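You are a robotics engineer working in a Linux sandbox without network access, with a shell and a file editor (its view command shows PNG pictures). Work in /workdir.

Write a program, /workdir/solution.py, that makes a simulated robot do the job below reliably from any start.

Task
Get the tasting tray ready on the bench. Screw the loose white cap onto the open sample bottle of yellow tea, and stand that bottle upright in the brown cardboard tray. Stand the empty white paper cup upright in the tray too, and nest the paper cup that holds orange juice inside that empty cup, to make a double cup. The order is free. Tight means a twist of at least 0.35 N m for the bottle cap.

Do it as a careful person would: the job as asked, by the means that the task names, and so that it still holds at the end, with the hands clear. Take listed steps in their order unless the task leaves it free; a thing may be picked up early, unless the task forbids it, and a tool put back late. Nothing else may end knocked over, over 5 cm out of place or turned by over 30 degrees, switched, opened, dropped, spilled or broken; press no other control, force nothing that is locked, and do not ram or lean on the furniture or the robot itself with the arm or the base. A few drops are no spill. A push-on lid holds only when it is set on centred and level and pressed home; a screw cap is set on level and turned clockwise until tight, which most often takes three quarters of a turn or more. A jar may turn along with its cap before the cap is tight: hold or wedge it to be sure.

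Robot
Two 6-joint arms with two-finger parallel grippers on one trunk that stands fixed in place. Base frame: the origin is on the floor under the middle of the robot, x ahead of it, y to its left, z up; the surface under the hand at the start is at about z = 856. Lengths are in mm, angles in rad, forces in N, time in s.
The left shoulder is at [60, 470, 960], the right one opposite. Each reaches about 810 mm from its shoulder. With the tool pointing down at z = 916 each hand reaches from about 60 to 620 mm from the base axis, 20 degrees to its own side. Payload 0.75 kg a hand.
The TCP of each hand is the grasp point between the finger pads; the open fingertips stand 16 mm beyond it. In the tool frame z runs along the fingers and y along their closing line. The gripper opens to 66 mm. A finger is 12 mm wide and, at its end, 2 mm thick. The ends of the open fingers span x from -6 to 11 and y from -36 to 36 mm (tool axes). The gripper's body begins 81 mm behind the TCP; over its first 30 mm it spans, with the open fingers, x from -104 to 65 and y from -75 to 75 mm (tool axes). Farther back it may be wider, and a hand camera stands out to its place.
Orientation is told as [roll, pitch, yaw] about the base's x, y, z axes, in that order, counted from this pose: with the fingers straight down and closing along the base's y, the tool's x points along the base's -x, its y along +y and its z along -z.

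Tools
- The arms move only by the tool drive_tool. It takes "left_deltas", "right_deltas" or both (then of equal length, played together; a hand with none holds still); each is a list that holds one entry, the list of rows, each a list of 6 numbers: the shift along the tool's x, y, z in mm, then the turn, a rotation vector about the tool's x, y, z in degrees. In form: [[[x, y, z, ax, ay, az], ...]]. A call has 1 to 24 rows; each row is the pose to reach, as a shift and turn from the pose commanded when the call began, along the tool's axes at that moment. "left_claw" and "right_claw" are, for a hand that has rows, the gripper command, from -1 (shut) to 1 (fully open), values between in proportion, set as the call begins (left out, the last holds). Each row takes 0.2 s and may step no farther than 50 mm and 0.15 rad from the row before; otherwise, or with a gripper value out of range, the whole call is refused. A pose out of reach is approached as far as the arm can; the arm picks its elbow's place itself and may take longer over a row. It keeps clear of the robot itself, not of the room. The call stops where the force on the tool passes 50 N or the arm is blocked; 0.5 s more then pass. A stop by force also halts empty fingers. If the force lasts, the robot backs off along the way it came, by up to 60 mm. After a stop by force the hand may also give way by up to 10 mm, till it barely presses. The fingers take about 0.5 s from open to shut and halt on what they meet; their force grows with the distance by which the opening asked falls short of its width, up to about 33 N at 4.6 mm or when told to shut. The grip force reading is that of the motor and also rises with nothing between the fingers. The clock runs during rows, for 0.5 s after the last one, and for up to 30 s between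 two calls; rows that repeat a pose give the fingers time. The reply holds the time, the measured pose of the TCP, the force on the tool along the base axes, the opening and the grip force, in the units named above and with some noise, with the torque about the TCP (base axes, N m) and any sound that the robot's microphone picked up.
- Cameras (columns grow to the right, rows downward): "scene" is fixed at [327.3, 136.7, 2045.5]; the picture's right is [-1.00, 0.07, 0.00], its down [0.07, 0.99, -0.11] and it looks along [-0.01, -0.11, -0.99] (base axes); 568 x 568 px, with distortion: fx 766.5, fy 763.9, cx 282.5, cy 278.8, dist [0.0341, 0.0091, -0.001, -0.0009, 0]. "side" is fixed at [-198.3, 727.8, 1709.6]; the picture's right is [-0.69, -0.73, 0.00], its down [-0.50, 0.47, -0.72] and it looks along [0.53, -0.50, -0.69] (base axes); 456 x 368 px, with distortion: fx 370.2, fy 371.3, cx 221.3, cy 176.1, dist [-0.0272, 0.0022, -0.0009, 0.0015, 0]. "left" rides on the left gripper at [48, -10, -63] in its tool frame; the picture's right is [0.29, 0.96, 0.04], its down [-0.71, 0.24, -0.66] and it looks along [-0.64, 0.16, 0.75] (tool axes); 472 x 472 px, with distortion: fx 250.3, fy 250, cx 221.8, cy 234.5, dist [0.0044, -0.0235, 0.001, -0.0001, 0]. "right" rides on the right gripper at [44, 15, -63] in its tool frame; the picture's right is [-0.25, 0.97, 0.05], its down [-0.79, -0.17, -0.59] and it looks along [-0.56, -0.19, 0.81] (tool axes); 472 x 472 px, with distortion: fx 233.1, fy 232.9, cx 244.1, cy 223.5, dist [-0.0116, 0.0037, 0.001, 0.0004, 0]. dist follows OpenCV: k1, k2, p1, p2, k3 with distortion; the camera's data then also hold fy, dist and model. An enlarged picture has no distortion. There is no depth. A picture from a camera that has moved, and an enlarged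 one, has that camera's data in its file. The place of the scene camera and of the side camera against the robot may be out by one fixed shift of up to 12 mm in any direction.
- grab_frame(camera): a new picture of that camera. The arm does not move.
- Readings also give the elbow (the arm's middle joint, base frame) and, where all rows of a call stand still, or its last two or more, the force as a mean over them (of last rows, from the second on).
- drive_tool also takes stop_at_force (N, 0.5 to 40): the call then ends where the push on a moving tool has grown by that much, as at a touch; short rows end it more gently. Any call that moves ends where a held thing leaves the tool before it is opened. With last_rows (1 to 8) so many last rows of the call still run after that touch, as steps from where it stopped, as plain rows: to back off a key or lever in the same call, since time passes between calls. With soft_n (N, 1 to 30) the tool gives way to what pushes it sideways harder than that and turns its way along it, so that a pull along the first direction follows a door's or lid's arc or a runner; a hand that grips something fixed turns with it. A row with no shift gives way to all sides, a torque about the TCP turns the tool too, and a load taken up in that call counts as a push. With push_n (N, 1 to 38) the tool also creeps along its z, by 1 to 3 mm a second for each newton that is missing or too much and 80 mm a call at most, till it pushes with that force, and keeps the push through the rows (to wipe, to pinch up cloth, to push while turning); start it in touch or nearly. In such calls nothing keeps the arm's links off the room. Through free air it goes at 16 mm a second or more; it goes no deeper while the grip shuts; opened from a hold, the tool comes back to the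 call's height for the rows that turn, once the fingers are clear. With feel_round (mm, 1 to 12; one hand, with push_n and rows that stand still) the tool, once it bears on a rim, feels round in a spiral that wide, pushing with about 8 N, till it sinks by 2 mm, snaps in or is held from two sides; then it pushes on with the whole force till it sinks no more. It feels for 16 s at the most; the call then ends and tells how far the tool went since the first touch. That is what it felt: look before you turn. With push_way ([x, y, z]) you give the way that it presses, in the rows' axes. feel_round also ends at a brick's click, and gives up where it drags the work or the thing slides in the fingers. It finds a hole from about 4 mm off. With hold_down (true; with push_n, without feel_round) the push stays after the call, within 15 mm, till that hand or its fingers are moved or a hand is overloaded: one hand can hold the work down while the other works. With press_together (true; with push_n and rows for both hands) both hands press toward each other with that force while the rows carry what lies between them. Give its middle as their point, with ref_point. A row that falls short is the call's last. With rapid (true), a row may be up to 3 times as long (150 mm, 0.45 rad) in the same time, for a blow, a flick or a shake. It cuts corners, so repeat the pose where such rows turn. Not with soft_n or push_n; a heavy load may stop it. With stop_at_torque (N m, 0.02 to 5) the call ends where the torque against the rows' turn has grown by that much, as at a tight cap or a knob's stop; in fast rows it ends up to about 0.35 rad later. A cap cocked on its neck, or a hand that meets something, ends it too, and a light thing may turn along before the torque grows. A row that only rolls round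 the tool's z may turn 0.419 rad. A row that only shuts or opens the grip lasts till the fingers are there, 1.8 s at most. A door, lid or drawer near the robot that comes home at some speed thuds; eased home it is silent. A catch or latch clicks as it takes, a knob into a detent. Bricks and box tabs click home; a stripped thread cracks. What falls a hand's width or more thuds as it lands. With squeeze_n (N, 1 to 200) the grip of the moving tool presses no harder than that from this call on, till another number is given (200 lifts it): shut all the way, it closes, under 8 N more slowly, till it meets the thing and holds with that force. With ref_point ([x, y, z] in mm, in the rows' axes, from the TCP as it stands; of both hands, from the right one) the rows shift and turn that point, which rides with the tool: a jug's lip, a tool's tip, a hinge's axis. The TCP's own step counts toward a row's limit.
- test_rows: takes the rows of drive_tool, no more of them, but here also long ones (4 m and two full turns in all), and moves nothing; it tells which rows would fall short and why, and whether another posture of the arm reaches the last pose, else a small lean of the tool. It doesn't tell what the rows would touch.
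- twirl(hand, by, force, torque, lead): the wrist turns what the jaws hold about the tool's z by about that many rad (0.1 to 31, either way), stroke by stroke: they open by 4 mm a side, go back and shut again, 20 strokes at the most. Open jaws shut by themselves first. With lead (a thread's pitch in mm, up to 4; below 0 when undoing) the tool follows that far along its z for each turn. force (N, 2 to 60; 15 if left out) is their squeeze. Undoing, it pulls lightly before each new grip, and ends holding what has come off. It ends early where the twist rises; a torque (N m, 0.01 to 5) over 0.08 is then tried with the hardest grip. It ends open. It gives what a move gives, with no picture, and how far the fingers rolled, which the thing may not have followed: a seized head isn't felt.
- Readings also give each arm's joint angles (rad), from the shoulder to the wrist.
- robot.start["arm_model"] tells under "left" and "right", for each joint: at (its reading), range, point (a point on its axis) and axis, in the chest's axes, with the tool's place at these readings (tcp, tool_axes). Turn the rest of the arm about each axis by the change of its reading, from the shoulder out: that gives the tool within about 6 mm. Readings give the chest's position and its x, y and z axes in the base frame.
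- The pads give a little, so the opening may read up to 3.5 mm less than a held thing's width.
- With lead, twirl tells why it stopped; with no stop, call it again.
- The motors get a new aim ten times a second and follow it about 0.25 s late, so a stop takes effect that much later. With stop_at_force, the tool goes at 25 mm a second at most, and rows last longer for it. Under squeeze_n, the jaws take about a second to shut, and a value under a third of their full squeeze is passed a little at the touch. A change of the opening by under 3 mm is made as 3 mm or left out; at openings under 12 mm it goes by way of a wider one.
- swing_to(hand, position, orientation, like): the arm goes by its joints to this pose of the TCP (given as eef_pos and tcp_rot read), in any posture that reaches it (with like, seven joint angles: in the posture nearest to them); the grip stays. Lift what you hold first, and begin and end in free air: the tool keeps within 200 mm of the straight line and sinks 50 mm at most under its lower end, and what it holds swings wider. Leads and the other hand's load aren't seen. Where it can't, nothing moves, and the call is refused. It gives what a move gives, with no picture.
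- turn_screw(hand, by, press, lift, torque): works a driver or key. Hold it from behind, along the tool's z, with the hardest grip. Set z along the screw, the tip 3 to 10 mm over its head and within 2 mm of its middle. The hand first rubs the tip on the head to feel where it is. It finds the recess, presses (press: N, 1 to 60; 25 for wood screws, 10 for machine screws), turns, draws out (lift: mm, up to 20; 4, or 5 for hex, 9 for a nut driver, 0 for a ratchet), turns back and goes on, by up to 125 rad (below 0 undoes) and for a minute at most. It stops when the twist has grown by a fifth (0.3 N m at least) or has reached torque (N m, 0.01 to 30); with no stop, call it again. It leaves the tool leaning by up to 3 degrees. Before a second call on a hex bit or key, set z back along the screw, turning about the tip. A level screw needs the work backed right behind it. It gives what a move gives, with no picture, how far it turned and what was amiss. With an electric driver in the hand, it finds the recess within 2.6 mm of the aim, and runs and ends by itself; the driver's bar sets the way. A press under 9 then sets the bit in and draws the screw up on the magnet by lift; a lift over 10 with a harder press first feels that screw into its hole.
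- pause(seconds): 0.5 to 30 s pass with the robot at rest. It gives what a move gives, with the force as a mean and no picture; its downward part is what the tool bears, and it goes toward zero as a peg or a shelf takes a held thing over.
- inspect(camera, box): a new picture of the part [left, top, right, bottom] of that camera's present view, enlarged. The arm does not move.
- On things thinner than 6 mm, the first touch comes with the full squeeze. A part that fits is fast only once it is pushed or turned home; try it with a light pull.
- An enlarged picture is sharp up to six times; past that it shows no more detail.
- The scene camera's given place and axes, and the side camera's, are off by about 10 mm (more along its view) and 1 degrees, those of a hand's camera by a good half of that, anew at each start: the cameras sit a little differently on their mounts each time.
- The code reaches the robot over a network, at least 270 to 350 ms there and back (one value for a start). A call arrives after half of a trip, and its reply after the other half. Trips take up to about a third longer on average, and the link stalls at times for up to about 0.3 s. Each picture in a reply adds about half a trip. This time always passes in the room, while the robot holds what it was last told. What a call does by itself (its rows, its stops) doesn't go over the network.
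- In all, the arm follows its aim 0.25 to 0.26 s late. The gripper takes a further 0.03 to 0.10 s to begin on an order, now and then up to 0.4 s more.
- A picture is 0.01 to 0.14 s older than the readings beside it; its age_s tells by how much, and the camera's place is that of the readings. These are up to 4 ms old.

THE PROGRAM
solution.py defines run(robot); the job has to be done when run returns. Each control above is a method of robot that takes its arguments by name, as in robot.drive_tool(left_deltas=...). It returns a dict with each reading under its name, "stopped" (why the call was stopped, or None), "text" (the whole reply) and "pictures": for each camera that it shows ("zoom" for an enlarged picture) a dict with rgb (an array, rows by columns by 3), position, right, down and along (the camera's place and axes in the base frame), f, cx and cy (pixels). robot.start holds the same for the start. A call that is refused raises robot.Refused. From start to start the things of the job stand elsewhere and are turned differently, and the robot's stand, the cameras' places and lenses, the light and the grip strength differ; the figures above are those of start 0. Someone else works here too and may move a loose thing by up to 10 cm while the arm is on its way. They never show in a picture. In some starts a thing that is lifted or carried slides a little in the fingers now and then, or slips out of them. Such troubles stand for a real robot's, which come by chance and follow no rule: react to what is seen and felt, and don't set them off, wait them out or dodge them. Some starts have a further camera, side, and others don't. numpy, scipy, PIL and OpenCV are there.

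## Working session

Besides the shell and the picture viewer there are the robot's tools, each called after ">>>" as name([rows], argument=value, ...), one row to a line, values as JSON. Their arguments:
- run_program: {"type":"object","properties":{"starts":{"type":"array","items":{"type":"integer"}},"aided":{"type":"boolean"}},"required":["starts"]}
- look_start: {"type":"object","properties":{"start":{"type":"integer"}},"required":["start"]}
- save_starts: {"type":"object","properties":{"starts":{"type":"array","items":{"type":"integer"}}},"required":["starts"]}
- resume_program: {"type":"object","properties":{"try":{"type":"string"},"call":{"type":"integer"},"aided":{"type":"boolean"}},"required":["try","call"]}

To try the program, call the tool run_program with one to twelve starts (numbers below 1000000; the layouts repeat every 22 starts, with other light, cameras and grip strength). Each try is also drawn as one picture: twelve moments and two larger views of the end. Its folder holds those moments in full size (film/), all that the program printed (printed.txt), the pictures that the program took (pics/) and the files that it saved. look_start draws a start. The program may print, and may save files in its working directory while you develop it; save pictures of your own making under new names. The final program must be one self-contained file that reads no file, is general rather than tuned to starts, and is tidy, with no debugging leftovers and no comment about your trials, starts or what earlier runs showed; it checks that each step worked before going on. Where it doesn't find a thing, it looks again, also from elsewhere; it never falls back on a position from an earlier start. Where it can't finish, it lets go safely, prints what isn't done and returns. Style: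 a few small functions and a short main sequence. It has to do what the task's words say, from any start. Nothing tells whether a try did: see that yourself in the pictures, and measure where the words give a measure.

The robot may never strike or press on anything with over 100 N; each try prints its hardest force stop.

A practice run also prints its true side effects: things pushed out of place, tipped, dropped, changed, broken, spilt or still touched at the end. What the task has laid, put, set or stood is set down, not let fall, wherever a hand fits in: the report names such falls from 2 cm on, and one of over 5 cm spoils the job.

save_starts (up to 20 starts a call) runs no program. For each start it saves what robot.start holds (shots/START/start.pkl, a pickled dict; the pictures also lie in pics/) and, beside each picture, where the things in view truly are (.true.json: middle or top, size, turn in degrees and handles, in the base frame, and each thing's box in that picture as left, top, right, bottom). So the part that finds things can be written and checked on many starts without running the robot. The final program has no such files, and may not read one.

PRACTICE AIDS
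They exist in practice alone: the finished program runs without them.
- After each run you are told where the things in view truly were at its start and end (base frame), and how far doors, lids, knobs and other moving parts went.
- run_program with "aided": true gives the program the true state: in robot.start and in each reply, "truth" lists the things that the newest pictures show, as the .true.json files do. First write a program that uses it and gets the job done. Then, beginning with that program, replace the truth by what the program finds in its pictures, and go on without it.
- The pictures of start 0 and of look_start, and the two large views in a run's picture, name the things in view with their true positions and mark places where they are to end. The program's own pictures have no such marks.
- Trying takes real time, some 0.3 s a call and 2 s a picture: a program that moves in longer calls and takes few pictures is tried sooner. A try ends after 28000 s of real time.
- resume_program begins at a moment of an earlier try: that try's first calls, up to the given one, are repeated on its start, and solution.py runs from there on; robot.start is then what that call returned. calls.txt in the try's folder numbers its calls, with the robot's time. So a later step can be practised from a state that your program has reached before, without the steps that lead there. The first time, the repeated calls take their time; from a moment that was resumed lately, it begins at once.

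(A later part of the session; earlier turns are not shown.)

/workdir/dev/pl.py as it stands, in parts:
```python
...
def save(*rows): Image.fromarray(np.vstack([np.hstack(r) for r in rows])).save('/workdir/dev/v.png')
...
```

>>> run_program(starts=[196,197,198,199,200,201,202,203,204,205,206,207])

```text
start 196: the program ran to its end; ended at 495 s after 263 calls; force stops 0; side effects: none; picture: runs/087_start196/film.png
truly, at the start (base frame, mm): tea sample bottle middle [436.0, 256.0, 929.0], turned 17.0 degrees; delivery tray top [457.0, -12.0, 859.0], turned 8.0 degrees; paper tasting cup middle [370.0, -219.0, 889.0], turned 131.0 degrees; paper tasting cup middle [454.0, -163.0, 889.0], turned -12.0 degrees; bottle cap middle [567.0, 722.0, 1053.0], turned -70.0 degrees; bottle cap middle [556.0, 621.0, 1048.0], turned -95.0 degrees; peach tea bottle middle [567.0, 722.0, 957.0], turned -70.0 degrees; orange juice bottle middle [556.0, 621.0, 954.0], turned -95.0 degrees; cardboard delivery tray middle [457.0, -12.0, 883.0], turned 8.0 degrees; bottle cap middle [606.0, 525.0, 1053.0], turned -85.0 degrees; oolong tea bottle middle [606.0, 525.0, 957.0], turned -85.0 degrees; bottle cap middle [302.0, 186.0, 864.0], turned -43.0 degrees; delivery card middle [578.0, -166.0, 856.0], turned -48.0 degrees; tag drawer middle [340.0, 483.0, 729.0], slid to 0.0 (shut 0.0, open 330.0); spares drawer middle [414.0, -300.0, 729.0], slid to 0.0 (shut 0.0, open 330.0); stationery drawer middle [377.0, 91.0, 729.0], slid to 0.0 (shut 0.0, open 330.0)
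truly, at the end (base frame, mm): tea sample bottle middle [493.0, 19.0, 932.0], turned -5.0 degrees; delivery tray top [457.0, -12.0, 859.0], turned 8.0 degrees; paper tasting cup middle [405.0, -42.0, 892.0], turned 147.0 degrees; paper tasting cup middle [405.0, -42.0, 917.0], turned 1.0 degrees; bottle cap middle [606.0, 525.0, 1053.0], turned -85.0 degrees; bottle cap middle [556.0, 621.0, 1048.0], turned -95.0 degrees; tag drawer middle [340.0, 483.0, 729.0], slid to 0.0 (shut 0.0, open 330.0); oolong tea bottle middle [606.0, 525.0, 957.0], turned -85.0 degrees; spares drawer middle [414.0, -300.0, 729.0], slid to 0.0 (shut 0.0, open 330.0); orange juice bottle middle [556.0, 621.0, 954.0], turned -95.0 degrees; bottle cap middle [493.0, 19.0, 1001.0], turned 37.0 degrees
truly, parts that move: tag drawer slides from 0 (shut) to 330 (open) mm: 0 at the start, 0 to 0 on the way, 0 at the end; spares drawer slides from 0 (shut) to 330 (open) mm: 0 at the start, 0 to 0 on the way, 0 at the end; stationery drawer slides from 0 (shut) to 330 (open) mm: 0 at the start, 0 to 0 on the way, 0 at the end; kitchen scale tare button slides from 0 (shut) to 2 (open) mm: -0 at the start, -0 to -0 on the way, -0 at the end; power button slides from 0 (shut) to 3 (open) mm: -0 at the start, -0 to -0 on the way, -0 at the end

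start 197: the program ran to its end; ended at 478 s after 240 calls; force stops 0; side effects: none; picture: runs/087_start197/film.png
truly, at the start (base frame, mm): tea sample bottle middle [535.0, 302.0, 930.0], turned 136.0 degrees; delivery tray top [455.0, 90.0, 861.0], turned -1.0 degrees; paper tasting cup middle [379.0, -209.0, 890.0], turned 162.0 degrees; paper tasting cup middle [469.0, -111.0, 890.0], turned -98.0 degrees; cardboard delivery tray middle [455.0, 90.0, 884.0], turned -1.0 degrees; bottle cap middle [587.0, 699.0, 1049.0], turned -98.0 degrees; bottle cap middle [603.0, 800.0, 1054.0], turned -73.0 degrees; orange juice bottle middle [587.0, 699.0, 956.0], turned -98.0 degrees; bottle cap middle [631.0, 601.0, 1054.0], turned -88.0 degrees; spares drawer middle [398.0, -213.0, 731.0], slid to 0.0 (shut 0.0, open 330.0); delivery card middle [614.0, -73.0, 857.0], turned -78.0 degrees; peach tea bottle middle [603.0, 800.0, 958.0], turned -73.0 degrees; tag drawer middle [364.0, 573.0, 731.0], slid to 0.0 (shut 0.0, open 330.0); oolong tea bottle middle [631.0, 601.0, 958.0], turned -88.0 degrees
truly, at the end (base frame, mm): tea sample bottle middle [497.0, 118.0, 934.0], turned 117.0 degrees; delivery tray top [455.0, 90.0, 861.0], turned -1.0 degrees; paper tasting cup middle [399.0, 67.0, 894.0], turned 174.0 degrees; paper tasting cup middle [399.0, 67.0, 919.0], turned -76.0 degrees; bottle cap middle [497.0, 118.0, 1002.0], turned 22.0 degrees; cardboard delivery tray middle [455.0, 90.0, 884.0], turned -1.0 degrees; bottle cap middle [631.0, 601.0, 1054.0], turned -88.0 degrees; spares drawer middle [398.0, -213.0, 731.0], slid to 0.0 (shut 0.0, open 330.0)
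truly, parts that move: spares drawer slides from 0 (shut) to 330 (open) mm: 0 at the start, 0 to 0 on the way, 0 at the end; tag drawer slides from 0 (shut) to 330 (open) mm: 0 at the start, 0 to 0 on the way, 0 at the end; stationery drawer slides from 0 (shut) to 330 (open) mm: 0 at the start, 0 to 0 on the way, 0 at the end; kitchen scale tare button slides from 0 (shut) to 2 (open) mm: -0 at the start, -0 to -0 on the way, -0 at the end; print button slides from 0 (shut) to 3 (open) mm: -0 at the start, -0 to -0 on the way, -0 at the end; power button slides from 0 (shut) to 3 (open) mm: -0 at the start, -0 to -0 on the way, -0 at the end; sticker roll lid turns from 0 (shut) to 105 (open) degrees: -0 at the start, -0 to -0 on the way, -0 at the end

start 198: the program ran to its end; ended at 495 s after 272 calls; force stops 0; side effects: none; picture: runs/087_start198/film.png
truly, at the start (base frame, mm): tea sample bottle middle [491.0, 264.0, 929.0], turned -98.0 degrees; delivery tray top [467.0, 33.0, 861.0], turned -15.0 degrees; paper tasting cup middle [326.0, -186.0, 889.0], turned 69.0 degrees; paper tasting cup middle [495.0, -265.0, 889.0], turned 23.0 degrees; bottle cap middle [624.0, 652.0, 1049.0], turned -101.0 degrees; bottle cap middle [647.0, 751.0, 1054.0], turned -76.0 degrees; cardboard delivery tray middle [467.0, 33.0, 886.0], turned -15.0 degrees; orange juice bottle middle [624.0, 652.0, 955.0], turned -101.0 degrees; peach tea bottle middle [647.0, 751.0, 957.0], turned -76.0 degrees; bottle cap middle [662.0, 551.0, 1054.0], turned -91.0 degrees; delivery card middle [580.0, -132.0, 856.0], turned -71.0 degrees; spares drawer middle [376.0, -246.0, 730.0], slid to 0.0 (shut 0.0, open 330.0); oolong tea bottle middle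 [662.0, 551.0, 957.0], turned -91.0 degrees; tag drawer middle [394.0, 540.0, 730.0], slid to 0.0 (shut 0.0, open 330.0); bottle cap middle [382.0, 214.0, 864.0], turned -98.0 degrees
truly, at the end (base frame, mm): tea sample bottle middle [492.0, 60.0, 934.0], turned -131.0 degrees; delivery tray top [467.0, 33.0, 861.0], turned -15.0 degrees; paper tasting cup middle [396.0, 20.0, 894.0], turned 81.0 degrees; paper tasting cup middle [396.0, 20.0, 918.0], turned 54.0 degrees; bottle cap middle [492.0, 61.0, 1002.0], turned -25.0 degrees; spares drawer middle [376.0, -246.0, 730.0], slid to 0.0 (shut 0.0, open 330.0); sponge middle [614.0, -414.0, 872.0]; bottle cap middle [662.0, 551.0, 1054.0], turned -91.0 degrees
truly, parts that move: spares drawer slides from 0 (shut) to 330 (open) mm: 0 at the start, 0 to 0 on the way, 0 at the end; tag drawer slides from 0 (shut) to 330 (open) mm: 0 at the start, 0 to 0 on the way, 0 at the end; stationery drawer slides from 0 (shut) to 330 (open) mm: 0 at the start, 0 to 0 on the way, 0 at the end; kitchen scale tare button slides from 0 (shut) to 2 (open) mm: -0 at the start, -0 to -0 on the way, -0 at the end; print button slides from 0 (shut) to 3 (open) mm: -0 at the start, -0 to -0 on the way, -0 at the end; power button slides from 0 (shut) to 3 (open) mm: -0 at the start, -0 to -0 on the way, -0 at the end; sticker roll lid turns from 0 (shut) to 105 (open) degrees: -0 at the start, -0 to -0 on the way, -0 at the end

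start 199: the program ran to its end; ended at 465 s after 245 calls; force stops 0; side effects: none; picture: runs/087_start199/film.png
truly, at the start (base frame, mm): tea sample bottle middle [485.0, 227.0, 929.0], turned 162.0 degrees; delivery tray top [451.0, 49.0, 860.0], turned 11.0 degrees; paper tasting cup middle [325.0, -157.0, 889.0], turned 125.0 degrees; paper tasting cup middle [446.0, -145.0, 889.0], turned 9.0 degrees; bottle cap middle [571.0, 688.0, 1048.0], turned -98.0 degrees; bottle cap middle [586.0, 789.0, 1053.0], turned -73.0 degrees; cardboard delivery tray middle [451.0, 49.0, 885.0], turned 11.0 degrees; orange juice bottle middle [571.0, 688.0, 954.0], turned -98.0 degrees; peach tea bottle middle [586.0, 789.0, 957.0], turned -73.0 degrees; delivery card middle [555.0, -50.0, 856.0], turned -75.0 degrees; bottle cap middle [327.0, 264.0, 864.0], turned -38.0 degrees; tag drawer middle [348.0, 561.0, 729.0], slid to 0.0 (shut 0.0, open 330.0); spares drawer middle [382.0, -224.0, 729.0], slid to 0.0 (shut 0.0, open 330.0); kitchen scale tare button middle [654.0, -115.0, 874.0], slid to -0.0 (shut 0.0, open 2.0); stationery drawer middle [365.0, 168.0, 729.0], slid to 0.0 (shut 0.0, open 330.0)
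truly, at the end (base frame, mm): tea sample bottle middle [471.0, 87.0, 933.0], turned 154.0 degrees; delivery tray top [451.0, 49.0, 860.0], turned 11.0 degrees; paper tasting cup middle [400.0, 12.0, 893.0], turned 125.0 degrees; paper tasting cup middle [400.0, 12.0, 918.0], turned 25.0 degrees; bottle cap middle [471.0, 87.0, 1001.0], turned 140.0 degrees; bottle cap middle [615.0, 590.0, 1053.0], turned -88.0 degrees; spares drawer middle [382.0, -224.0, 729.0], slid to 0.0 (shut 0.0, open 330.0)
truly, parts that move: tag drawer slides from 0 (shut) to 330 (open) mm: 0 at the start, 0 to 0 on the way, 0 at the end; spares drawer slides from 0 (shut) to 330 (open) mm: 0 at the start, 0 to 0 on the way, 0 at the end; kitchen scale tare button slides from 0 (shut) to 2 (open) mm: -0 at the start, -0 to -0 on the way, -0 at the end; stationery drawer slides from 0 (shut) to 330 (open) mm: 0 at the start, 0 to 0 on the way, 0 at the end; print button slides from 0 (shut) to 3 (open) mm: -0 at the start, -0 to -0 on the way, -0 at the end; power button slides from 0 (shut) to 3 (open) mm: -0 at the start, -0 to -0 on the way, -0 at the end; sticker roll lid turns from 0 (shut) to 105 (open) degrees: -0 at the start, -0 to -0 on the way, -0 at the end

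start 200: the program ran to its end; ended at 487 s after 243 calls; force stops 0; side effects: none; picture: runs/087_start200/film.png
truly, at the start (base frame, mm): tea sample bottle middle [436.0, 252.0, 942.0], turned 58.0 degrees; delivery tray top [462.0, -33.0, 873.0], turned 5.0 degrees; paper tasting cup middle [387.0, -298.0, 902.0], turned 57.0 degrees; paper tasting cup middle [537.0, -237.0, 902.0], turned -86.0 degrees; bottle cap middle [348.0, 79.0, 877.0], turned -79.0 degrees; cardboard delivery tray middle [462.0, -33.0, 897.0], turned 5.0 degrees; bottle cap middle [588.0, 607.0, 1061.0], turned -97.0 degrees; bottle cap middle [603.0, 708.0, 1066.0], turned -72.0 degrees; orange juice bottle middle [588.0, 607.0, 968.0], turned -97.0 degrees; peach tea bottle middle [603.0, 708.0, 970.0], turned -72.0 degrees; bottle cap middle [632.0, 509.0, 1066.0], turned -87.0 degrees; oolong tea bottle middle [632.0, 509.0, 970.0], turned -87.0 degrees; tag drawer middle [365.0, 479.0, 743.0], slid to 0.0 (shut 0.0, open 330.0); delivery card middle [607.0, -181.0, 869.0], turned -88.0 degrees; stationery drawer middle [384.0, 87.0, 743.0], slid to 0.0 (shut 0.0, open 330.0)
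truly, at the end (base frame, mm): tea sample bottle middle [405.0, -8.0, 946.0], turned 19.0 degrees; delivery tray top [462.0, -33.0, 873.0], turned 5.0 degrees; paper tasting cup middle [497.0, -56.0, 906.0], turned 105.0 degrees; paper tasting cup middle [497.0, -56.0, 929.0], turned -54.0 degrees; tag drawer middle [365.0, 479.0, 743.0], slid to 0.0 (shut 0.0, open 330.0); bottle cap middle [588.0, 607.0, 1061.0], turned -97.0 degrees; bottle cap middle [405.0, -8.0, 1014.0], turned -34.0 degrees; spares drawer middle [403.0, -306.0, 743.0], slid to 0.0 (shut 0.0, open 330.0); oolong tea bottle middle [632.0, 509.0, 970.0], turned -87.0 degrees; sponge middle [605.0, -418.0, 885.0]; orange juice bottle middle [588.0, 607.0, 968.0], turned -97.0 degrees
truly, parts that move: tag drawer slides from 0 (shut) to 330 (open) mm: 0 at the start, 0 to 0 on the way, 0 at the end; stationery drawer slides from 0 (shut) to 330 (open) mm: 0 at the start, 0 to 0 on the way, 0 at the end; spares drawer slides from 0 (shut) to 330 (open) mm: 0 at the start, 0 to 0 on the way, 0 at the end; kitchen scale tare button slides from 0 (shut) to 2 (open) mm: -0 at the start, -0 to -0 on the way, -0 at the end; power button slides from 0 (shut) to 3 (open) mm: -0 at the start, -0 to -0 on the way, -0 at the end; print button slides from 0 (shut) to 3 (open) mm: -0 at the start, -0 to -0 on the way, -0 at the end; sticker roll lid turns from 0 (shut) to 105 (open) degrees: -0 at the start, -0 to -0 on the way, -0 at the end

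start 201: the program ran to its end; ended at 577 s after 297 calls; force stops 0; side effects: none; picture: runs/087_start201/film.png
truly, at the start (base frame, mm): tea sample bottle middle [511.0, 227.0, 925.0], turned 16.0 degrees; delivery tray top [455.0, 46.0, 856.0], turned 11.0 degrees; paper tasting cup middle [409.0, -107.0, 885.0], turned -34.0 degrees; paper tasting cup middle [518.0, -176.0, 885.0], turned -97.0 degrees; bottle cap middle [332.0, 213.0, 860.0], turned -141.0 degrees; cardboard delivery tray middle [455.0, 46.0, 880.0], turned 11.0 degrees; stationery drawer middle [367.0, 183.0, 726.0], slid to 0.0 (shut 0.0, open 330.0); delivery card middle [597.0, -79.0, 852.0], turned -73.0 degrees; spares drawer middle [403.0, -209.0, 726.0], slid to 0.0 (shut 0.0, open 330.0)
truly, at the end (base frame, mm): tea sample bottle middle [485.0, 84.0, 929.0], turned -1.0 degrees; delivery tray top [455.0, 46.0, 856.0], turned 11.0 degrees; paper tasting cup middle [406.0, 12.0, 889.0], turned -32.0 degrees; paper tasting cup middle [406.0, 12.0, 914.0], turned -78.0 degrees; bottle cap middle [485.0, 84.0, 998.0], turned -68.0 degrees; sponge middle [588.0, -355.0, 868.0]; bottle cap middle [596.0, 616.0, 1050.0], turned -85.0 degrees
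truly, parts that move: stationery drawer slides from 0 (shut) to 330 (open) mm: 0 at the start, 0 to 0 on the way, 0 at the end; spares drawer slides from 0 (shut) to 330 (open) mm: 0 at the start, 0 to 0 on the way, 0 at the end; print button slides from 0 (shut) to 3 (open) mm: -0 at the start, -0 to -0 on the way, -0 at the end; power button slides from 0 (shut) to 3 (open) mm: -0 at the start, -0 to -0 on the way, -0 at the end; kitchen scale tare button slides from 0 (shut) to 2 (open) mm: -0 at the start, -0 to -0 on the way, -0 at the end; tag drawer slides from 0 (shut) to 330 (open) mm: 0 at the start, 0 to 0 on the way, 0 at the end; sticker roll lid turns from 0 (shut) to 105 (open) degrees: -0 at the start, -0 to -0 on the way, -0 at the end
setback: the empty cup is not where it was expected

start 202: the program ran to its end; ended at 497 s after 256 calls; force stops 0; side effects: none; picture: runs/087_start202/film.png
truly, at the start (base frame, mm): tea sample bottle middle [461.0, 280.0, 932.0], turned -177.0 degrees; delivery tray top [435.0, 64.0, 863.0], turned 2.0 degrees; paper tasting cup middle [284.0, -220.0, 892.0], turned 67.0 degrees; paper tasting cup middle [502.0, -224.0, 892.0], turned -111.0 degrees; bottle cap middle [317.0, 207.0, 867.0], turned -54.0 degrees; cardboard delivery tray middle [435.0, 64.0, 888.0], turned 2.0 degrees; delivery card middle [567.0, -93.0, 859.0], turned -76.0 degrees; spares drawer middle [340.0, -229.0, 733.0], slid to 0.0 (shut 0.0, open 330.0); stationery drawer middle [353.0, 164.0, 733.0], slid to 0.0 (shut 0.0, open 330.0)
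truly, at the end (base frame, mm): tea sample bottle middle [464.0, 93.0, 936.0], turned 159.0 degrees; delivery tray top [435.0, 64.0, 863.0], turned 2.0 degrees; paper tasting cup middle [373.0, 35.0, 896.0], turned 80.0 degrees; paper tasting cup middle [373.0, 35.0, 921.0], turned -79.0 degrees; bottle cap middle [464.0, 93.0, 1005.0], turned 101.0 degrees; sponge middle [578.0, -408.0, 875.0]; spares drawer middle [340.0, -229.0, 733.0], slid to 0.0 (shut 0.0, open 330.0); cardboard delivery tray middle [435.0, 64.0, 888.0], turned 2.0 degrees
truly, parts that move: spares drawer slides from 0 (shut) to 330 (open) mm: 0 at the start, 0 to 0 on the way, 0 at the end; stationery drawer slides from 0 (shut) to 330 (open) mm: 0 at the start, 0 to 0 on the way, 0 at the end; print button slides from 0 (shut) to 3 (open) mm: -0 at the start, -0 to -0 on the way, -0 at the end; sticker roll lid turns from 0 (shut) to 105 (open) degrees: -0 at the start, -0 to -0 on the way, -0 at the end; power button slides from 0 (shut) to 3 (open) mm: -0 at the start, -0 to -0 on the way, -0 at the end; kitchen scale tare button slides from 0 (shut) to 2 (open) mm: -0 at the start, -0 to -0 on the way, -0 at the end; tag drawer slides from 0 (shut) to 330 (open) mm: 0 at the start, 0 to 0 on the way, 0 at the end

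start 203: the program ran to its end; ended at 511 s after 264 calls; force stops 0; side effects: none; picture: runs/087_start203/film.png
truly, at the start (base frame, mm): tea sample bottle middle [397.0, 219.0, 930.0], turned 141.0 degrees; delivery tray top [422.0, 30.0, 860.0], turned -3.0 degrees; paper tasting cup middle [373.0, -183.0, 890.0], turned 33.0 degrees; paper tasting cup middle [391.0, -295.0, 890.0], turned 76.0 degrees; bottle cap middle [327.0, 185.0, 865.0], turned -147.0 degrees; cardboard delivery tray middle [422.0, 30.0, 882.0], turned -3.0 degrees; delivery card middle [524.0, -167.0, 857.0], turned -25.0 degrees; stationery drawer middle [340.0, 137.0, 730.0], slid to 0.0 (shut 0.0, open 330.0); kitchen scale tare button middle [592.0, -41.0, 875.0], slid to -0.0 (shut 0.0, open 2.0); spares drawer middle [342.0, -257.0, 730.0], slid to 0.0 (shut 0.0, open 330.0); sponge middle [522.0, -397.0, 873.0]
truly, at the end (base frame, mm): tea sample bottle middle [463.0, 55.0, 933.0], turned 133.0 degrees; delivery tray top [422.0, 30.0, 860.0], turned -3.0 degrees; paper tasting cup middle [367.0, 11.0, 893.0], turned 48.0 degrees; paper tasting cup middle [367.0, 11.0, 918.0], turned 106.0 degrees; sponge middle [522.0, -397.0, 873.0]; bottle cap middle [463.0, 55.0, 1001.0], turned -84.0 degrees; bottle cap middle [565.0, 648.0, 1049.0], turned -100.0 degrees; delivery card middle [524.0, -167.0, 857.0], turned -25.0 degrees; oolong tea bottle middle [606.0, 548.0, 958.0], turned -90.0 degrees
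truly, parts that move: stationery drawer slides from 0 (shut) to 330 (open) mm: 0 at the start, 0 to 0 on the way, 0 at the end; kitchen scale tare button slides from 0 (shut) to 2 (open) mm: -0 at the start, -0 to -0 on the way, -0 at the end; spares drawer slides from 0 (shut) to 330 (open) mm: 0 at the start, 0 to 0 on the way, 0 at the end; print button slides from 0 (shut) to 3 (open) mm: -0 at the start, -0 to -0 on the way, -0 at the end; sticker roll lid turns from 0 (shut) to 105 (open) degrees: -0 at the start, -0 to -0 on the way, -0 at the end; power button slides from 0 (shut) to 3 (open) mm: -0 at the start, -0 to -0 on the way, -0 at the end; tag drawer slides from 0 (shut) to 330 (open) mm: 0 at the start, 0 to 0 on the way, 0 at the end

start 204: the program ran to its end; ended at 476 s after 243 calls; force stops 0; side effects: none; picture: runs/087_start204/film.png
truly, at the start (base frame, mm): tea sample bottle middle [468.0, 164.0, 925.0], turned 158.0 degrees; delivery tray top [431.0, -51.0, 856.0], turned 14.0 degrees; paper tasting cup middle [306.0, -321.0, 885.0], turned -151.0 degrees; paper tasting cup middle [406.0, -323.0, 885.0], turned 122.0 degrees; bottle cap middle [340.0, 69.0, 860.0], turned -90.0 degrees; cardboard delivery tray middle [431.0, -51.0, 880.0], turned 14.0 degrees; delivery card middle [557.0, -239.0, 852.0], turned -128.0 degrees; sponge middle [544.0, -460.0, 868.0]; stationery drawer middle [374.0, 45.0, 725.0], slid to 0.0 (shut 0.0, open 330.0); kitchen scale tare button middle [624.0, -178.0, 870.0], slid to -0.0 (shut 0.0, open 2.0); spares drawer middle [385.0, -348.0, 725.0], slid to 0.0 (shut 0.0, open 330.0)
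truly, at the end (base frame, mm): tea sample bottle middle [368.0, -34.0, 929.0], turned 136.0 degrees; delivery tray top [431.0, -51.0, 856.0], turned 14.0 degrees; paper tasting cup middle [467.0, -71.0, 889.0], turned -89.0 degrees; paper tasting cup middle [467.0, -71.0, 913.0], turned 173.0 degrees; bottle cap middle [368.0, -34.0, 997.0], turned -32.0 degrees; bottle cap middle [586.0, 561.0, 1044.0], turned -98.0 degrees; sponge middle [544.0, -460.0, 868.0]; orange juice bottle middle [586.0, 561.0, 950.0], turned -98.0 degrees; oolong tea bottle middle [629.0, 463.0, 953.0], turned -88.0 degrees; spares drawer middle [385.0, -348.0, 725.0], slid to 0.0 (shut 0.0, open 330.0); delivery card middle [557.0, -239.0, 852.0], turned -128.0 degrees; cardboard delivery tray middle [431.0, -51.0, 880.0], turned 14.0 degrees
truly, parts that move: stationery drawer slides from 0 (shut) to 330 (open) mm: 0 at the start, 0 to 0 on the way, 0 at the end; kitchen scale tare button slides from 0 (shut) to 2 (open) mm: -0 at the start, -0 to -0 on the way, -0 at the end; spares drawer slides from 0 (shut) to 330 (open) mm: 0 at the start, 0 to 0 on the way, 0 at the end; tag drawer slides from 0 (shut) to 330 (open) mm: 0 at the start, 0 to 0 on the way, 0 at the end; print button slides from 0 (shut) to 3 (open) mm: -0 at the start, -0 to -0 on the way, -0 at the end; power button slides from 0 (shut) to 3 (open) mm: -0 at the start, -0 to -0 on the way, -0 at the end; sticker roll lid turns from 0 (shut) to 105 (open) degrees: -0 at the start, -0 to -0 on the way, -0 at the end

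start 205: the program ran to its end; ended at 528 s after 275 calls; force stops 0; side effects: none; picture: runs/087_start205/film.png
truly, at the start (base frame, mm): tea sample bottle middle [409.0, 239.0, 941.0], turned -172.0 degrees; delivery tray top [481.0, -42.0, 872.0], turned -4.0 degrees; paper tasting cup middle [315.0, -212.0, 901.0], turned -86.0 degrees; paper tasting cup middle [423.0, -176.0, 901.0], turned -20.0 degrees; bottle cap middle [431.0, 152.0, 876.0], turned -141.0 degrees; cardboard delivery tray middle [481.0, -42.0, 896.0], turned -4.0 degrees; stationery drawer middle [416.0, 73.0, 742.0], slid to 0.0 (shut 0.0, open 330.0); delivery card middle [578.0, -214.0, 868.0], turned -52.0 degrees
truly, at the end (base frame, mm): tea sample bottle middle [432.0, -6.0, 945.0], turned 157.0 degrees; delivery tray top [481.0, -42.0, 872.0], turned -4.0 degrees; paper tasting cup middle [512.0, -80.0, 905.0], turned -61.0 degrees; paper tasting cup middle [512.0, -80.0, 929.0], turned -30.0 degrees; spares drawer middle [381.0, -319.0, 742.0], slid to 0.0 (shut 0.0, open 330.0); sponge middle [553.0, -521.0, 884.0]; bottle cap middle [432.0, -6.0, 1013.0], turned -155.0 degrees; tag drawer middle [451.0, 464.0, 742.0], slid to 0.0 (shut 0.0, open 330.0)
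truly, parts that move: stationery drawer slides from 0 (shut) to 330 (open) mm: 0 at the start, 0 to 0 on the way, 0 at the end; spares drawer slides from 0 (shut) to 330 (open) mm: 0 at the start, 0 to 0 on the way, 0 at the end; tag drawer slides from 0 (shut) to 330 (open) mm: 0 at the start, 0 to 0 on the way, 0 at the end; kitchen scale tare button slides from 0 (shut) to 2 (open) mm: -0 at the start, -0 to -0 on the way, -0 at the end; print button slides from 0 (shut) to 3 (open) mm: -0 at the start, -0 to -0 on the way, -0 at the end; power button slides from 0 (shut) to 3 (open) mm: -0 at the start, -0 to -0 on the way, -0 at the end; sticker roll lid turns from 0 (shut) to 105 (open) degrees: -0 at the start, -0 to -0 on the way, -0 at the end

start 206: the program ran to its end; ended at 507 s after 264 calls; force stops 0; side effects: none; picture: runs/087_start206/film.png
truly, at the start (base frame, mm): tea sample bottle middle [509.0, 213.0, 931.0], turned -177.0 degrees; delivery tray top [442.0, -56.0, 862.0], turned 11.0 degrees; paper tasting cup middle [329.0, -224.0, 891.0], turned 103.0 degrees; paper tasting cup middle [443.0, -273.0, 891.0], turned -55.0 degrees; bottle cap middle [617.0, 675.0, 1055.0], turned -76.0 degrees; bottle cap middle [595.0, 575.0, 1050.0], turned -101.0 degrees; cardboard delivery tray middle [442.0, -56.0, 885.0], turned 11.0 degrees; peach tea bottle middle [617.0, 675.0, 959.0], turned -76.0 degrees; orange juice bottle middle [595.0, 575.0, 957.0], turned -101.0 degrees; delivery card middle [532.0, -195.0, 858.0], turned -86.0 degrees; bottle cap middle [634.0, 474.0, 1055.0], turned -91.0 degrees; oolong tea bottle middle [634.0, 474.0, 959.0], turned -91.0 degrees; spares drawer middle [356.0, -326.0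, 731.0], slid to 0.0 (shut 0.0, open 330.0); bottle cap middle [325.0, 171.0, 866.0], turned -103.0 degrees; tag drawer middle [366.0, 461.0, 731.0], slid to 0.0 (shut 0.0, open 330.0); kitchen scale tare button middle [685.0, -239.0, 877.0], slid to -0.0 (shut 0.0, open 2.0)
truly, at the end (base frame, mm): tea sample bottle middle [380.0, -41.0, 935.0], turned 163.0 degrees; delivery tray top [442.0, -56.0, 862.0], turned 11.0 degrees; paper tasting cup middle [482.0, -71.0, 895.0], turned 136.0 degrees; paper tasting cup middle [482.0, -71.0, 919.0], turned -13.0 degrees; bottle cap middle [380.0, -41.0, 1003.0], turned -47.0 degrees; bottle cap middle [634.0, 474.0, 1055.0], turned -91.0 degrees; bottle cap middle [595.0, 575.0, 1050.0], turned -101.0 degrees; spares drawer middle [356.0, -326.0, 731.0], slid to 0.0 (shut 0.0, open 330.0); tag drawer middle [366.0, 461.0, 731.0], slid to 0.0 (shut 0.0, open 330.0); delivery card middle [532.0, -195.0, 858.0], turned -86.0 degrees; oolong tea bottle middle [634.0, 474.0, 959.0], turned -91.0 degrees; sponge middle [586.0, -494.0, 874.0]; orange juice bottle middle [595.0, 575.0, 957.0], turned -101.0 degrees; cardboard delivery tray middle [442.0, -56.0, 885.0], turned 11.0 degrees
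truly, parts that move: spares drawer slides from 0 (shut) to 330 (open) mm: 0 at the start, 0 to 0 on the way, 0 at the end; tag drawer slides from 0 (shut) to 330 (open) mm: 0 at the start, 0 to 0 on the way, 0 at the end; kitchen scale tare button slides from 0 (shut) to 2 (open) mm: -0 at the start, -0 to -0 on the way, -0 at the end; power button slides from 0 (shut) to 3 (open) mm: -0 at the start, -0 to -0 on the way, -0 at the end; print button slides from 0 (shut) to 3 (open) mm: -0 at the start, -0 to -0 on the way, -0 at the end; stationery drawer slides from 0 (shut) to 330 (open) mm: 0 at the start, 0 to 0 on the way, 0 at the end; sticker roll lid turns from 0 (shut) to 105 (open) degrees: -0 at the start, -0 to -0 on the way, -0 at the end

start 207: the program ran to its end; ended at 573 s after 316 calls; force stops 0; side effects: none; picture: runs/087_start207/film.png
truly, at the start (base frame, mm): tea sample bottle middle [421.0, 242.0, 923.0], turned 73.0 degrees; delivery tray top [488.0, -48.0, 854.0], turned 5.0 degrees; paper tasting cup middle [465.0, -242.0, 883.0], turned 71.0 degrees; paper tasting cup middle [365.0, -272.0, 883.0], turned 148.0 degrees; bottle cap middle [347.0, 79.0, 858.0], turned -148.0 degrees; cardboard delivery tray middle [488.0, -48.0, 878.0], turned 5.0 degrees; stationery drawer middle [410.0, 62.0, 724.0], slid to 0.0 (shut 0.0, open 330.0); delivery card middle [590.0, -222.0, 850.0], turned -85.0 degrees
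truly, at the end (base frame, mm): tea sample bottle middle [429.0, -23.0, 927.0], turned 53.0 degrees; delivery tray top [488.0, -48.0, 854.0], turned 5.0 degrees; paper tasting cup middle [522.0, -75.0, 887.0], turned 82.0 degrees; paper tasting cup middle [522.0, -75.0, 912.0], turned 166.0 degrees; bottle cap middle [429.0, -23.0, 996.0], turned -89.0 degrees; spares drawer middle [403.0, -331.0, 724.0], slid to 0.0 (shut 0.0, open 330.0); sponge middle [585.0, -505.0, 866.0]; tag drawer middle [417.0, 455.0, 724.0], slid to 0.0 (shut 0.0, open 330.0); bottle cap middle [647.0, 568.0, 1043.0], turned -101.0 degrees; bottle cap middle [686.0, 467.0, 1048.0], turned -91.0 degrees
truly, parts that move: stationery drawer slides from 0 (shut) to 330 (open) mm: 0 at the start, 0 to 0 on the way, 0 at the end; spares drawer slides from 0 (shut) to 330 (open) mm: 0 at the start, 0 to 0 on the way, 0 at the end; tag drawer slides from 0 (shut) to 330 (open) mm: 0 at the start, 0 to 0 on the way, 0 at the end; kitchen scale tare button slides from 0 (shut) to 2 (open) mm: -0 at the start, -0 to -0 on the way, -0 at the end; print button slides from 0 (shut) to 3 (open) mm: -0 at the start, -0 to -0 on the way, -0 at the end; power button slides from 0 (shut) to 3 (open) mm: -0 at the start, -0 to -0 on the way, -0 at the end; sticker roll lid turns from 0 (shut) to 105 (open) degrees: -0 at the start, -0 to -0 on the way, -0 at the end
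```

```bash
cd /workdir && python - <<'E'
import glob
from PIL import Image, ImageDraw
sheet=Image.new('RGB',(4*360,3*360))
for i,d in enumerate(sorted(glob.glob('runs/087_*'))):
    im=Image.open(sorted(glob.glob(d+'/film/*.png'))[-1]).convert('RGB'); w,h=im.size
    im=im.crop((int(w*.25),int(h*.42),int(w*.75),int(h*.92))).resize((360,360),Image.LANCZOS)
    ImageDraw.Draw(im).text((5,5),d[-3:],fill='yellow'); sheet.paste(im,(i%4*360,i//4*360))
sheet.save('dev/ends087.png')
E
cat runs/087_*/printed.txt; cmp solution.py dev/final_v4.py && cmp solution.py runs/087_start207/solution.py && echo same; grep -nE "note\(|open\(|np\.(save|load)|pickle|truth|# dev|print\(" solution.py; grep -nE "#" solution.py | cut -c1-170; python -m pyflakes solution.py 2>&1 | head
```

```text
setback: the empty cup is not where it was expected
same
152:            print("heard a crack: something may be damaged")
750:def ease_open(arm):
769:        ease_open(arm)
972:        print("setback:", trouble)
1006:            print("not done:", missing)
18:JOINTS = [0, 1, 3, 4, 5, 6]  # the readings that belong to real joints
19:ARM_LENGTH, HAND_LENGTH = 606.0, 200.0  # shoulder to wrist, wrist to TCP
21:# Likely size of an arm's errors: joint zeros (deg), camera shift (mm), camera turn (deg).
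23:# Where the left hand looks around (the right one mirrors it): x, y, height, lean, tilt, yaw.
109:        self.pull = np.zeros(6)  # where each motor stands in its joint's play, from -1 to 1
110:        self.load, self.taken_with = None, None  # what the hand carries, and the tool axes that it was taken with
111:        self.sag, self.label = 0, None  # how much lower than meant it was gripped, and how it last looked
301:        good &= np.linalg.norm(spots[i] - spots[j][best], axis=1) > 4  # the fingers never move in the picture
345:    edges: tuple  # (radius, weight); where `power` is 1, a weight above 0 means brighter outside
347:    sure: float  # the least vote for its circle
348:    hold: float  # the height at which it is gripped
349:    ahead: float  # how far beyond the TCP the fingers grip it
350:    widths: tuple  # the least and the greatest opening of a hand that holds it
359:JUICE = replace(EMPTY, name="juice cup", hold=64)  # the fingertips must end well over the outer cup's rim
435:    for other in set(bench.feet) & BOTTLES - {thing}:  # the bottle's body is as round as a cup's rim
482:    _, pieces, figures, middles = cv2.connectedComponentsWithStats(mask)  # what stands in the tray cuts it up
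505:# The open hand in slices across the tool's z: z, least x, greatest x, half width along y.
511:STEADY_HEIGHT, STEADY_TILT, STEADY_RUN = 90.0, 83.0, 65.0  # how the right hand comes to the bottle's body
524:        self.fallen = set()  # what has slipped out of a hand, and has to be set down properly yet
726:    if thing in BOTTLES:  # fingers that could snap shut would knock over a bottle that slips out
752:    claw = max(arm["grip_width"], 46) / 33 - 1  # fingers that halt on a deeply dented cup may crack it
798:    aside = 40 * unit(leave[:, 0] * LEVEL) - 65 * leave[:, 1]  # so that the one cup does not hide the other
831:WOUND = 150  # degrees by which the wrist is wound back before a stroke
832:TWIST = 0.48  # N m over the thread's drag
855:    aside = 20 * axes[:, 0]  # so that the cap does not hide the neck
857:    first = locate(bench, left, BOTTLE, sure=0.2)  # from here, only half of the neck's ring shows
953:        if arm.pose()[1][2, 2] > -0.3:  # only the hand round the bottle lies level
981:        for outward in (0, 60, 30):  # what is missing is sought from elsewhere
python3.13: No module named pyflakes
```

View /workdir/dev/ends087.png

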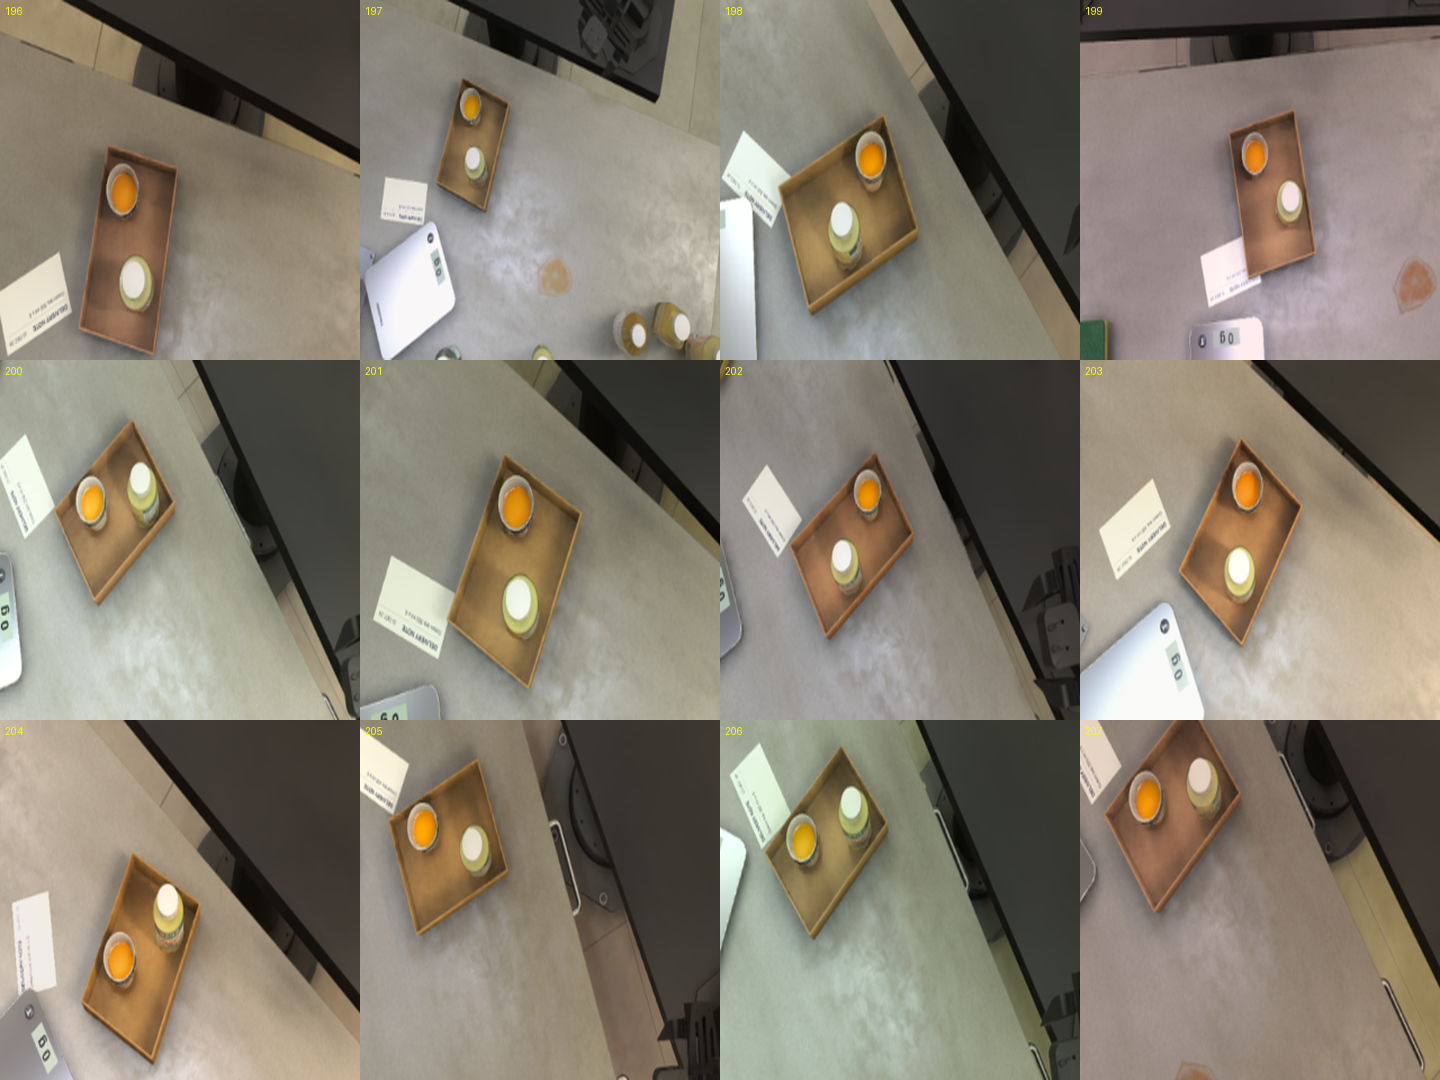

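```bash
cd /workdir && python - <<'E'
import glob, json
from PIL import Image, ImageDraw
for d in sorted(glob.glob('runs/087_*')):
    print(d[-3:], len(glob.glob(d+'/pics/*_left.png')), len(glob.glob(d+'/pics/*_right.png')))
fs=[sorted(glob.glob(f'runs/087_start{s}/film/*.png'))[0] for s in (197,199)]
fs+=sorted(glob.glob('runs/087_start207/pics/*_left.png'))[12:-11]
sheet=Image.new('RGB',(6*240,((len(fs)+5)//6)*240))
for i,f in enumerate(fs):
    im=Image.open(f).convert('RGB').resize((240,240),Image.LANCZOS)
    ImageDraw.Draw(im).text((5,5),f[14:17]+' '+f.split('/')[-1],fill='yellow'); sheet.paste(im,(i%6*240,i//6*240))
sheet.save('dev/chk087.png')
E
```

```text
196 37 29
197 36 29
198 40 29
199 35 29
200 35 29
201 48 41
202 37 29
203 37 29
204 35 29
205 37 29
206 37 29
207 47 29
```

View /workdir/dev/chk087.png

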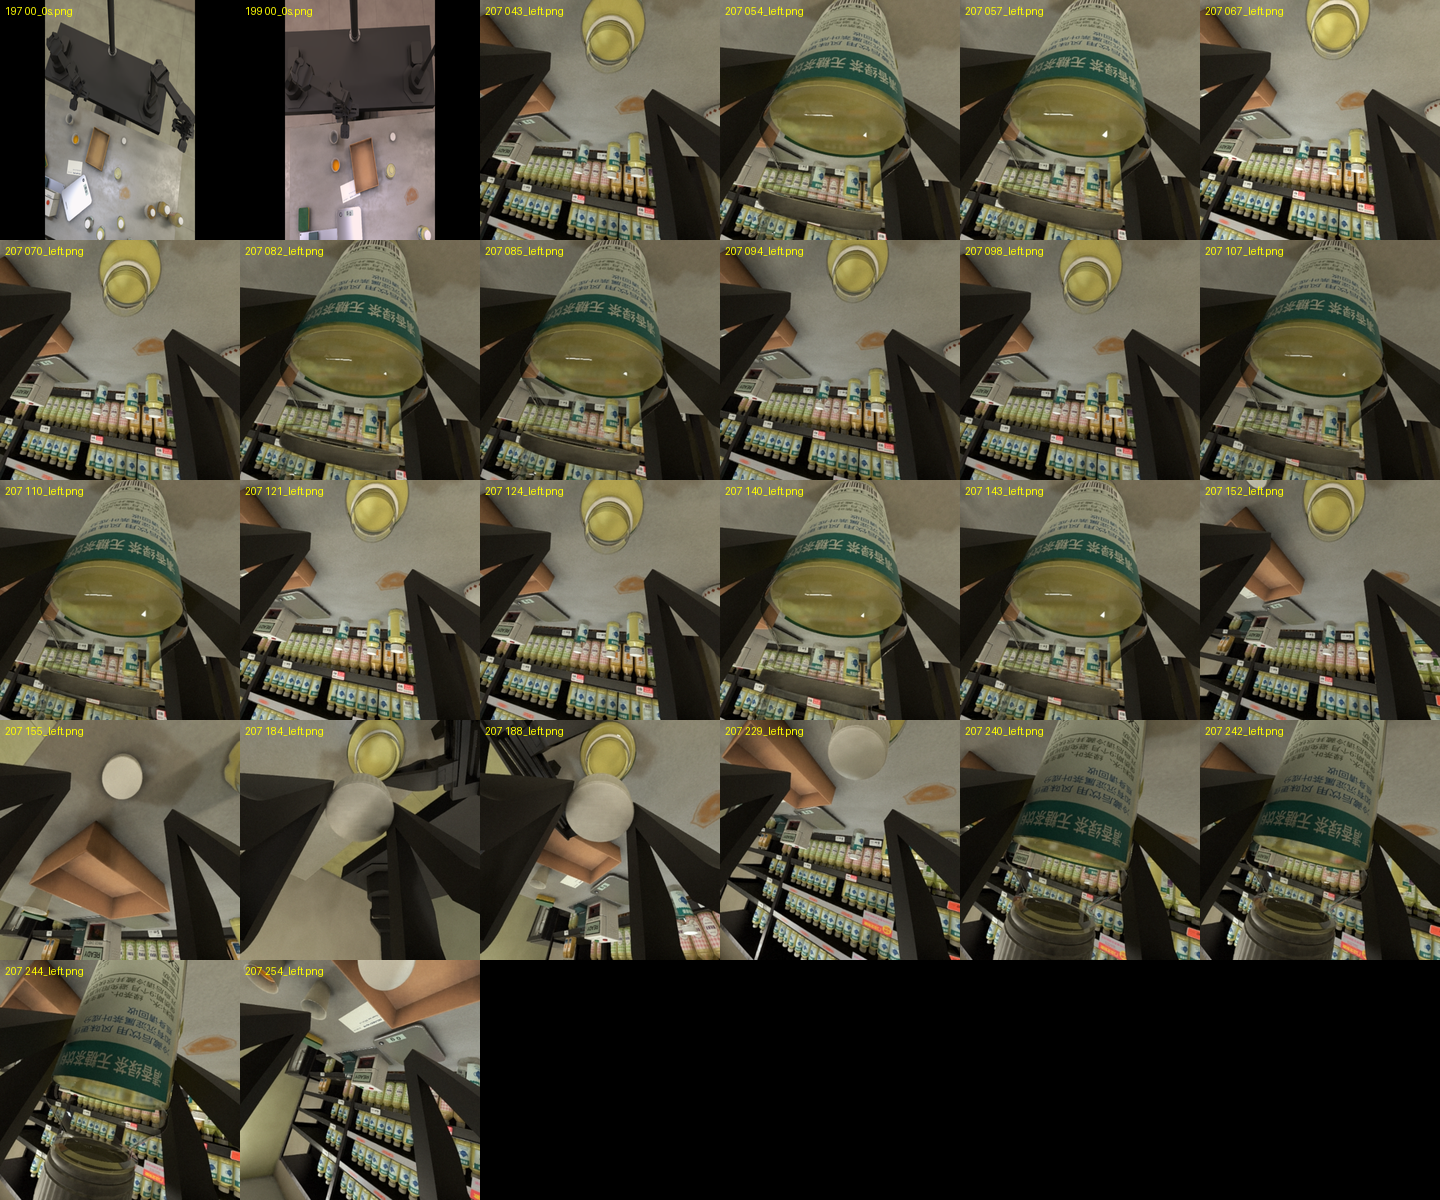

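```bash
cd /workdir && python - <<'E'
import glob
from PIL import Image, ImageDraw
fs=sorted(glob.glob('runs/087_start198/pics/*_left.png'))[12:-11]
sheet=Image.new('RGB',(6*200,((len(fs)+5)//6)*200))
for i,f in enumerate(fs):
    im=Image.open(f).convert('RGB').resize((200,200),Image.LANCZOS)
    ImageDraw.Draw(im).text((5,5),f.split('/')[-1],fill='yellow'); sheet.paste(im,(i%6*200,i//6*200))
sheet.save('dev/chk198.png')
E
cmp solution.py runs/087_start198/solution.py && echo "solution.py is the tested file"
```

```text
solution.py is the tested file
```

View /workdir/dev/chk198.png

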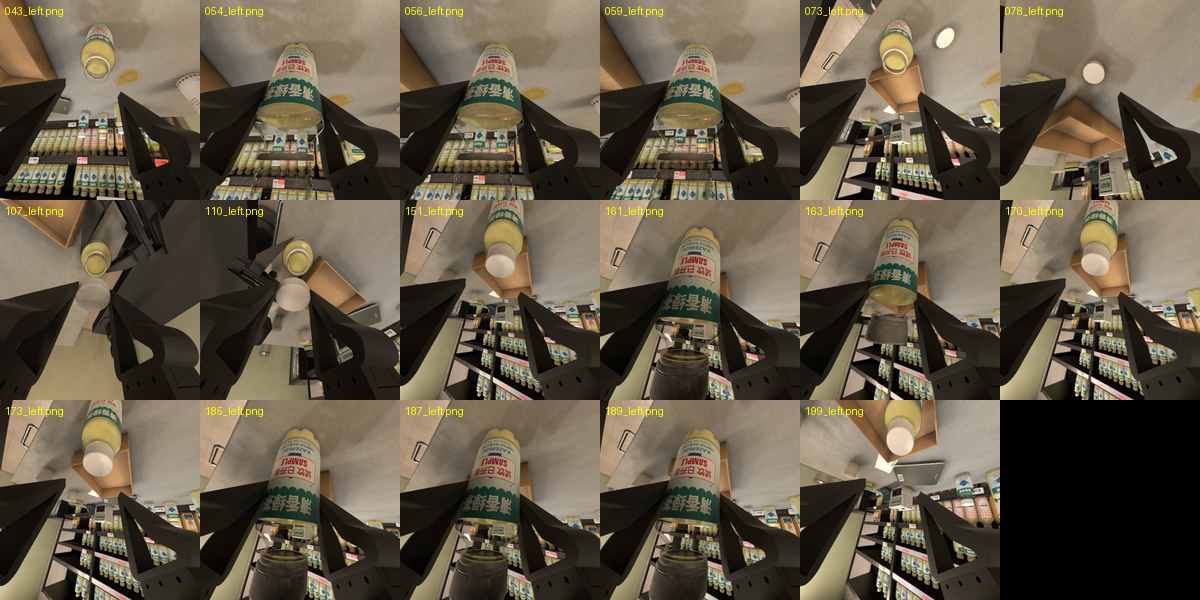

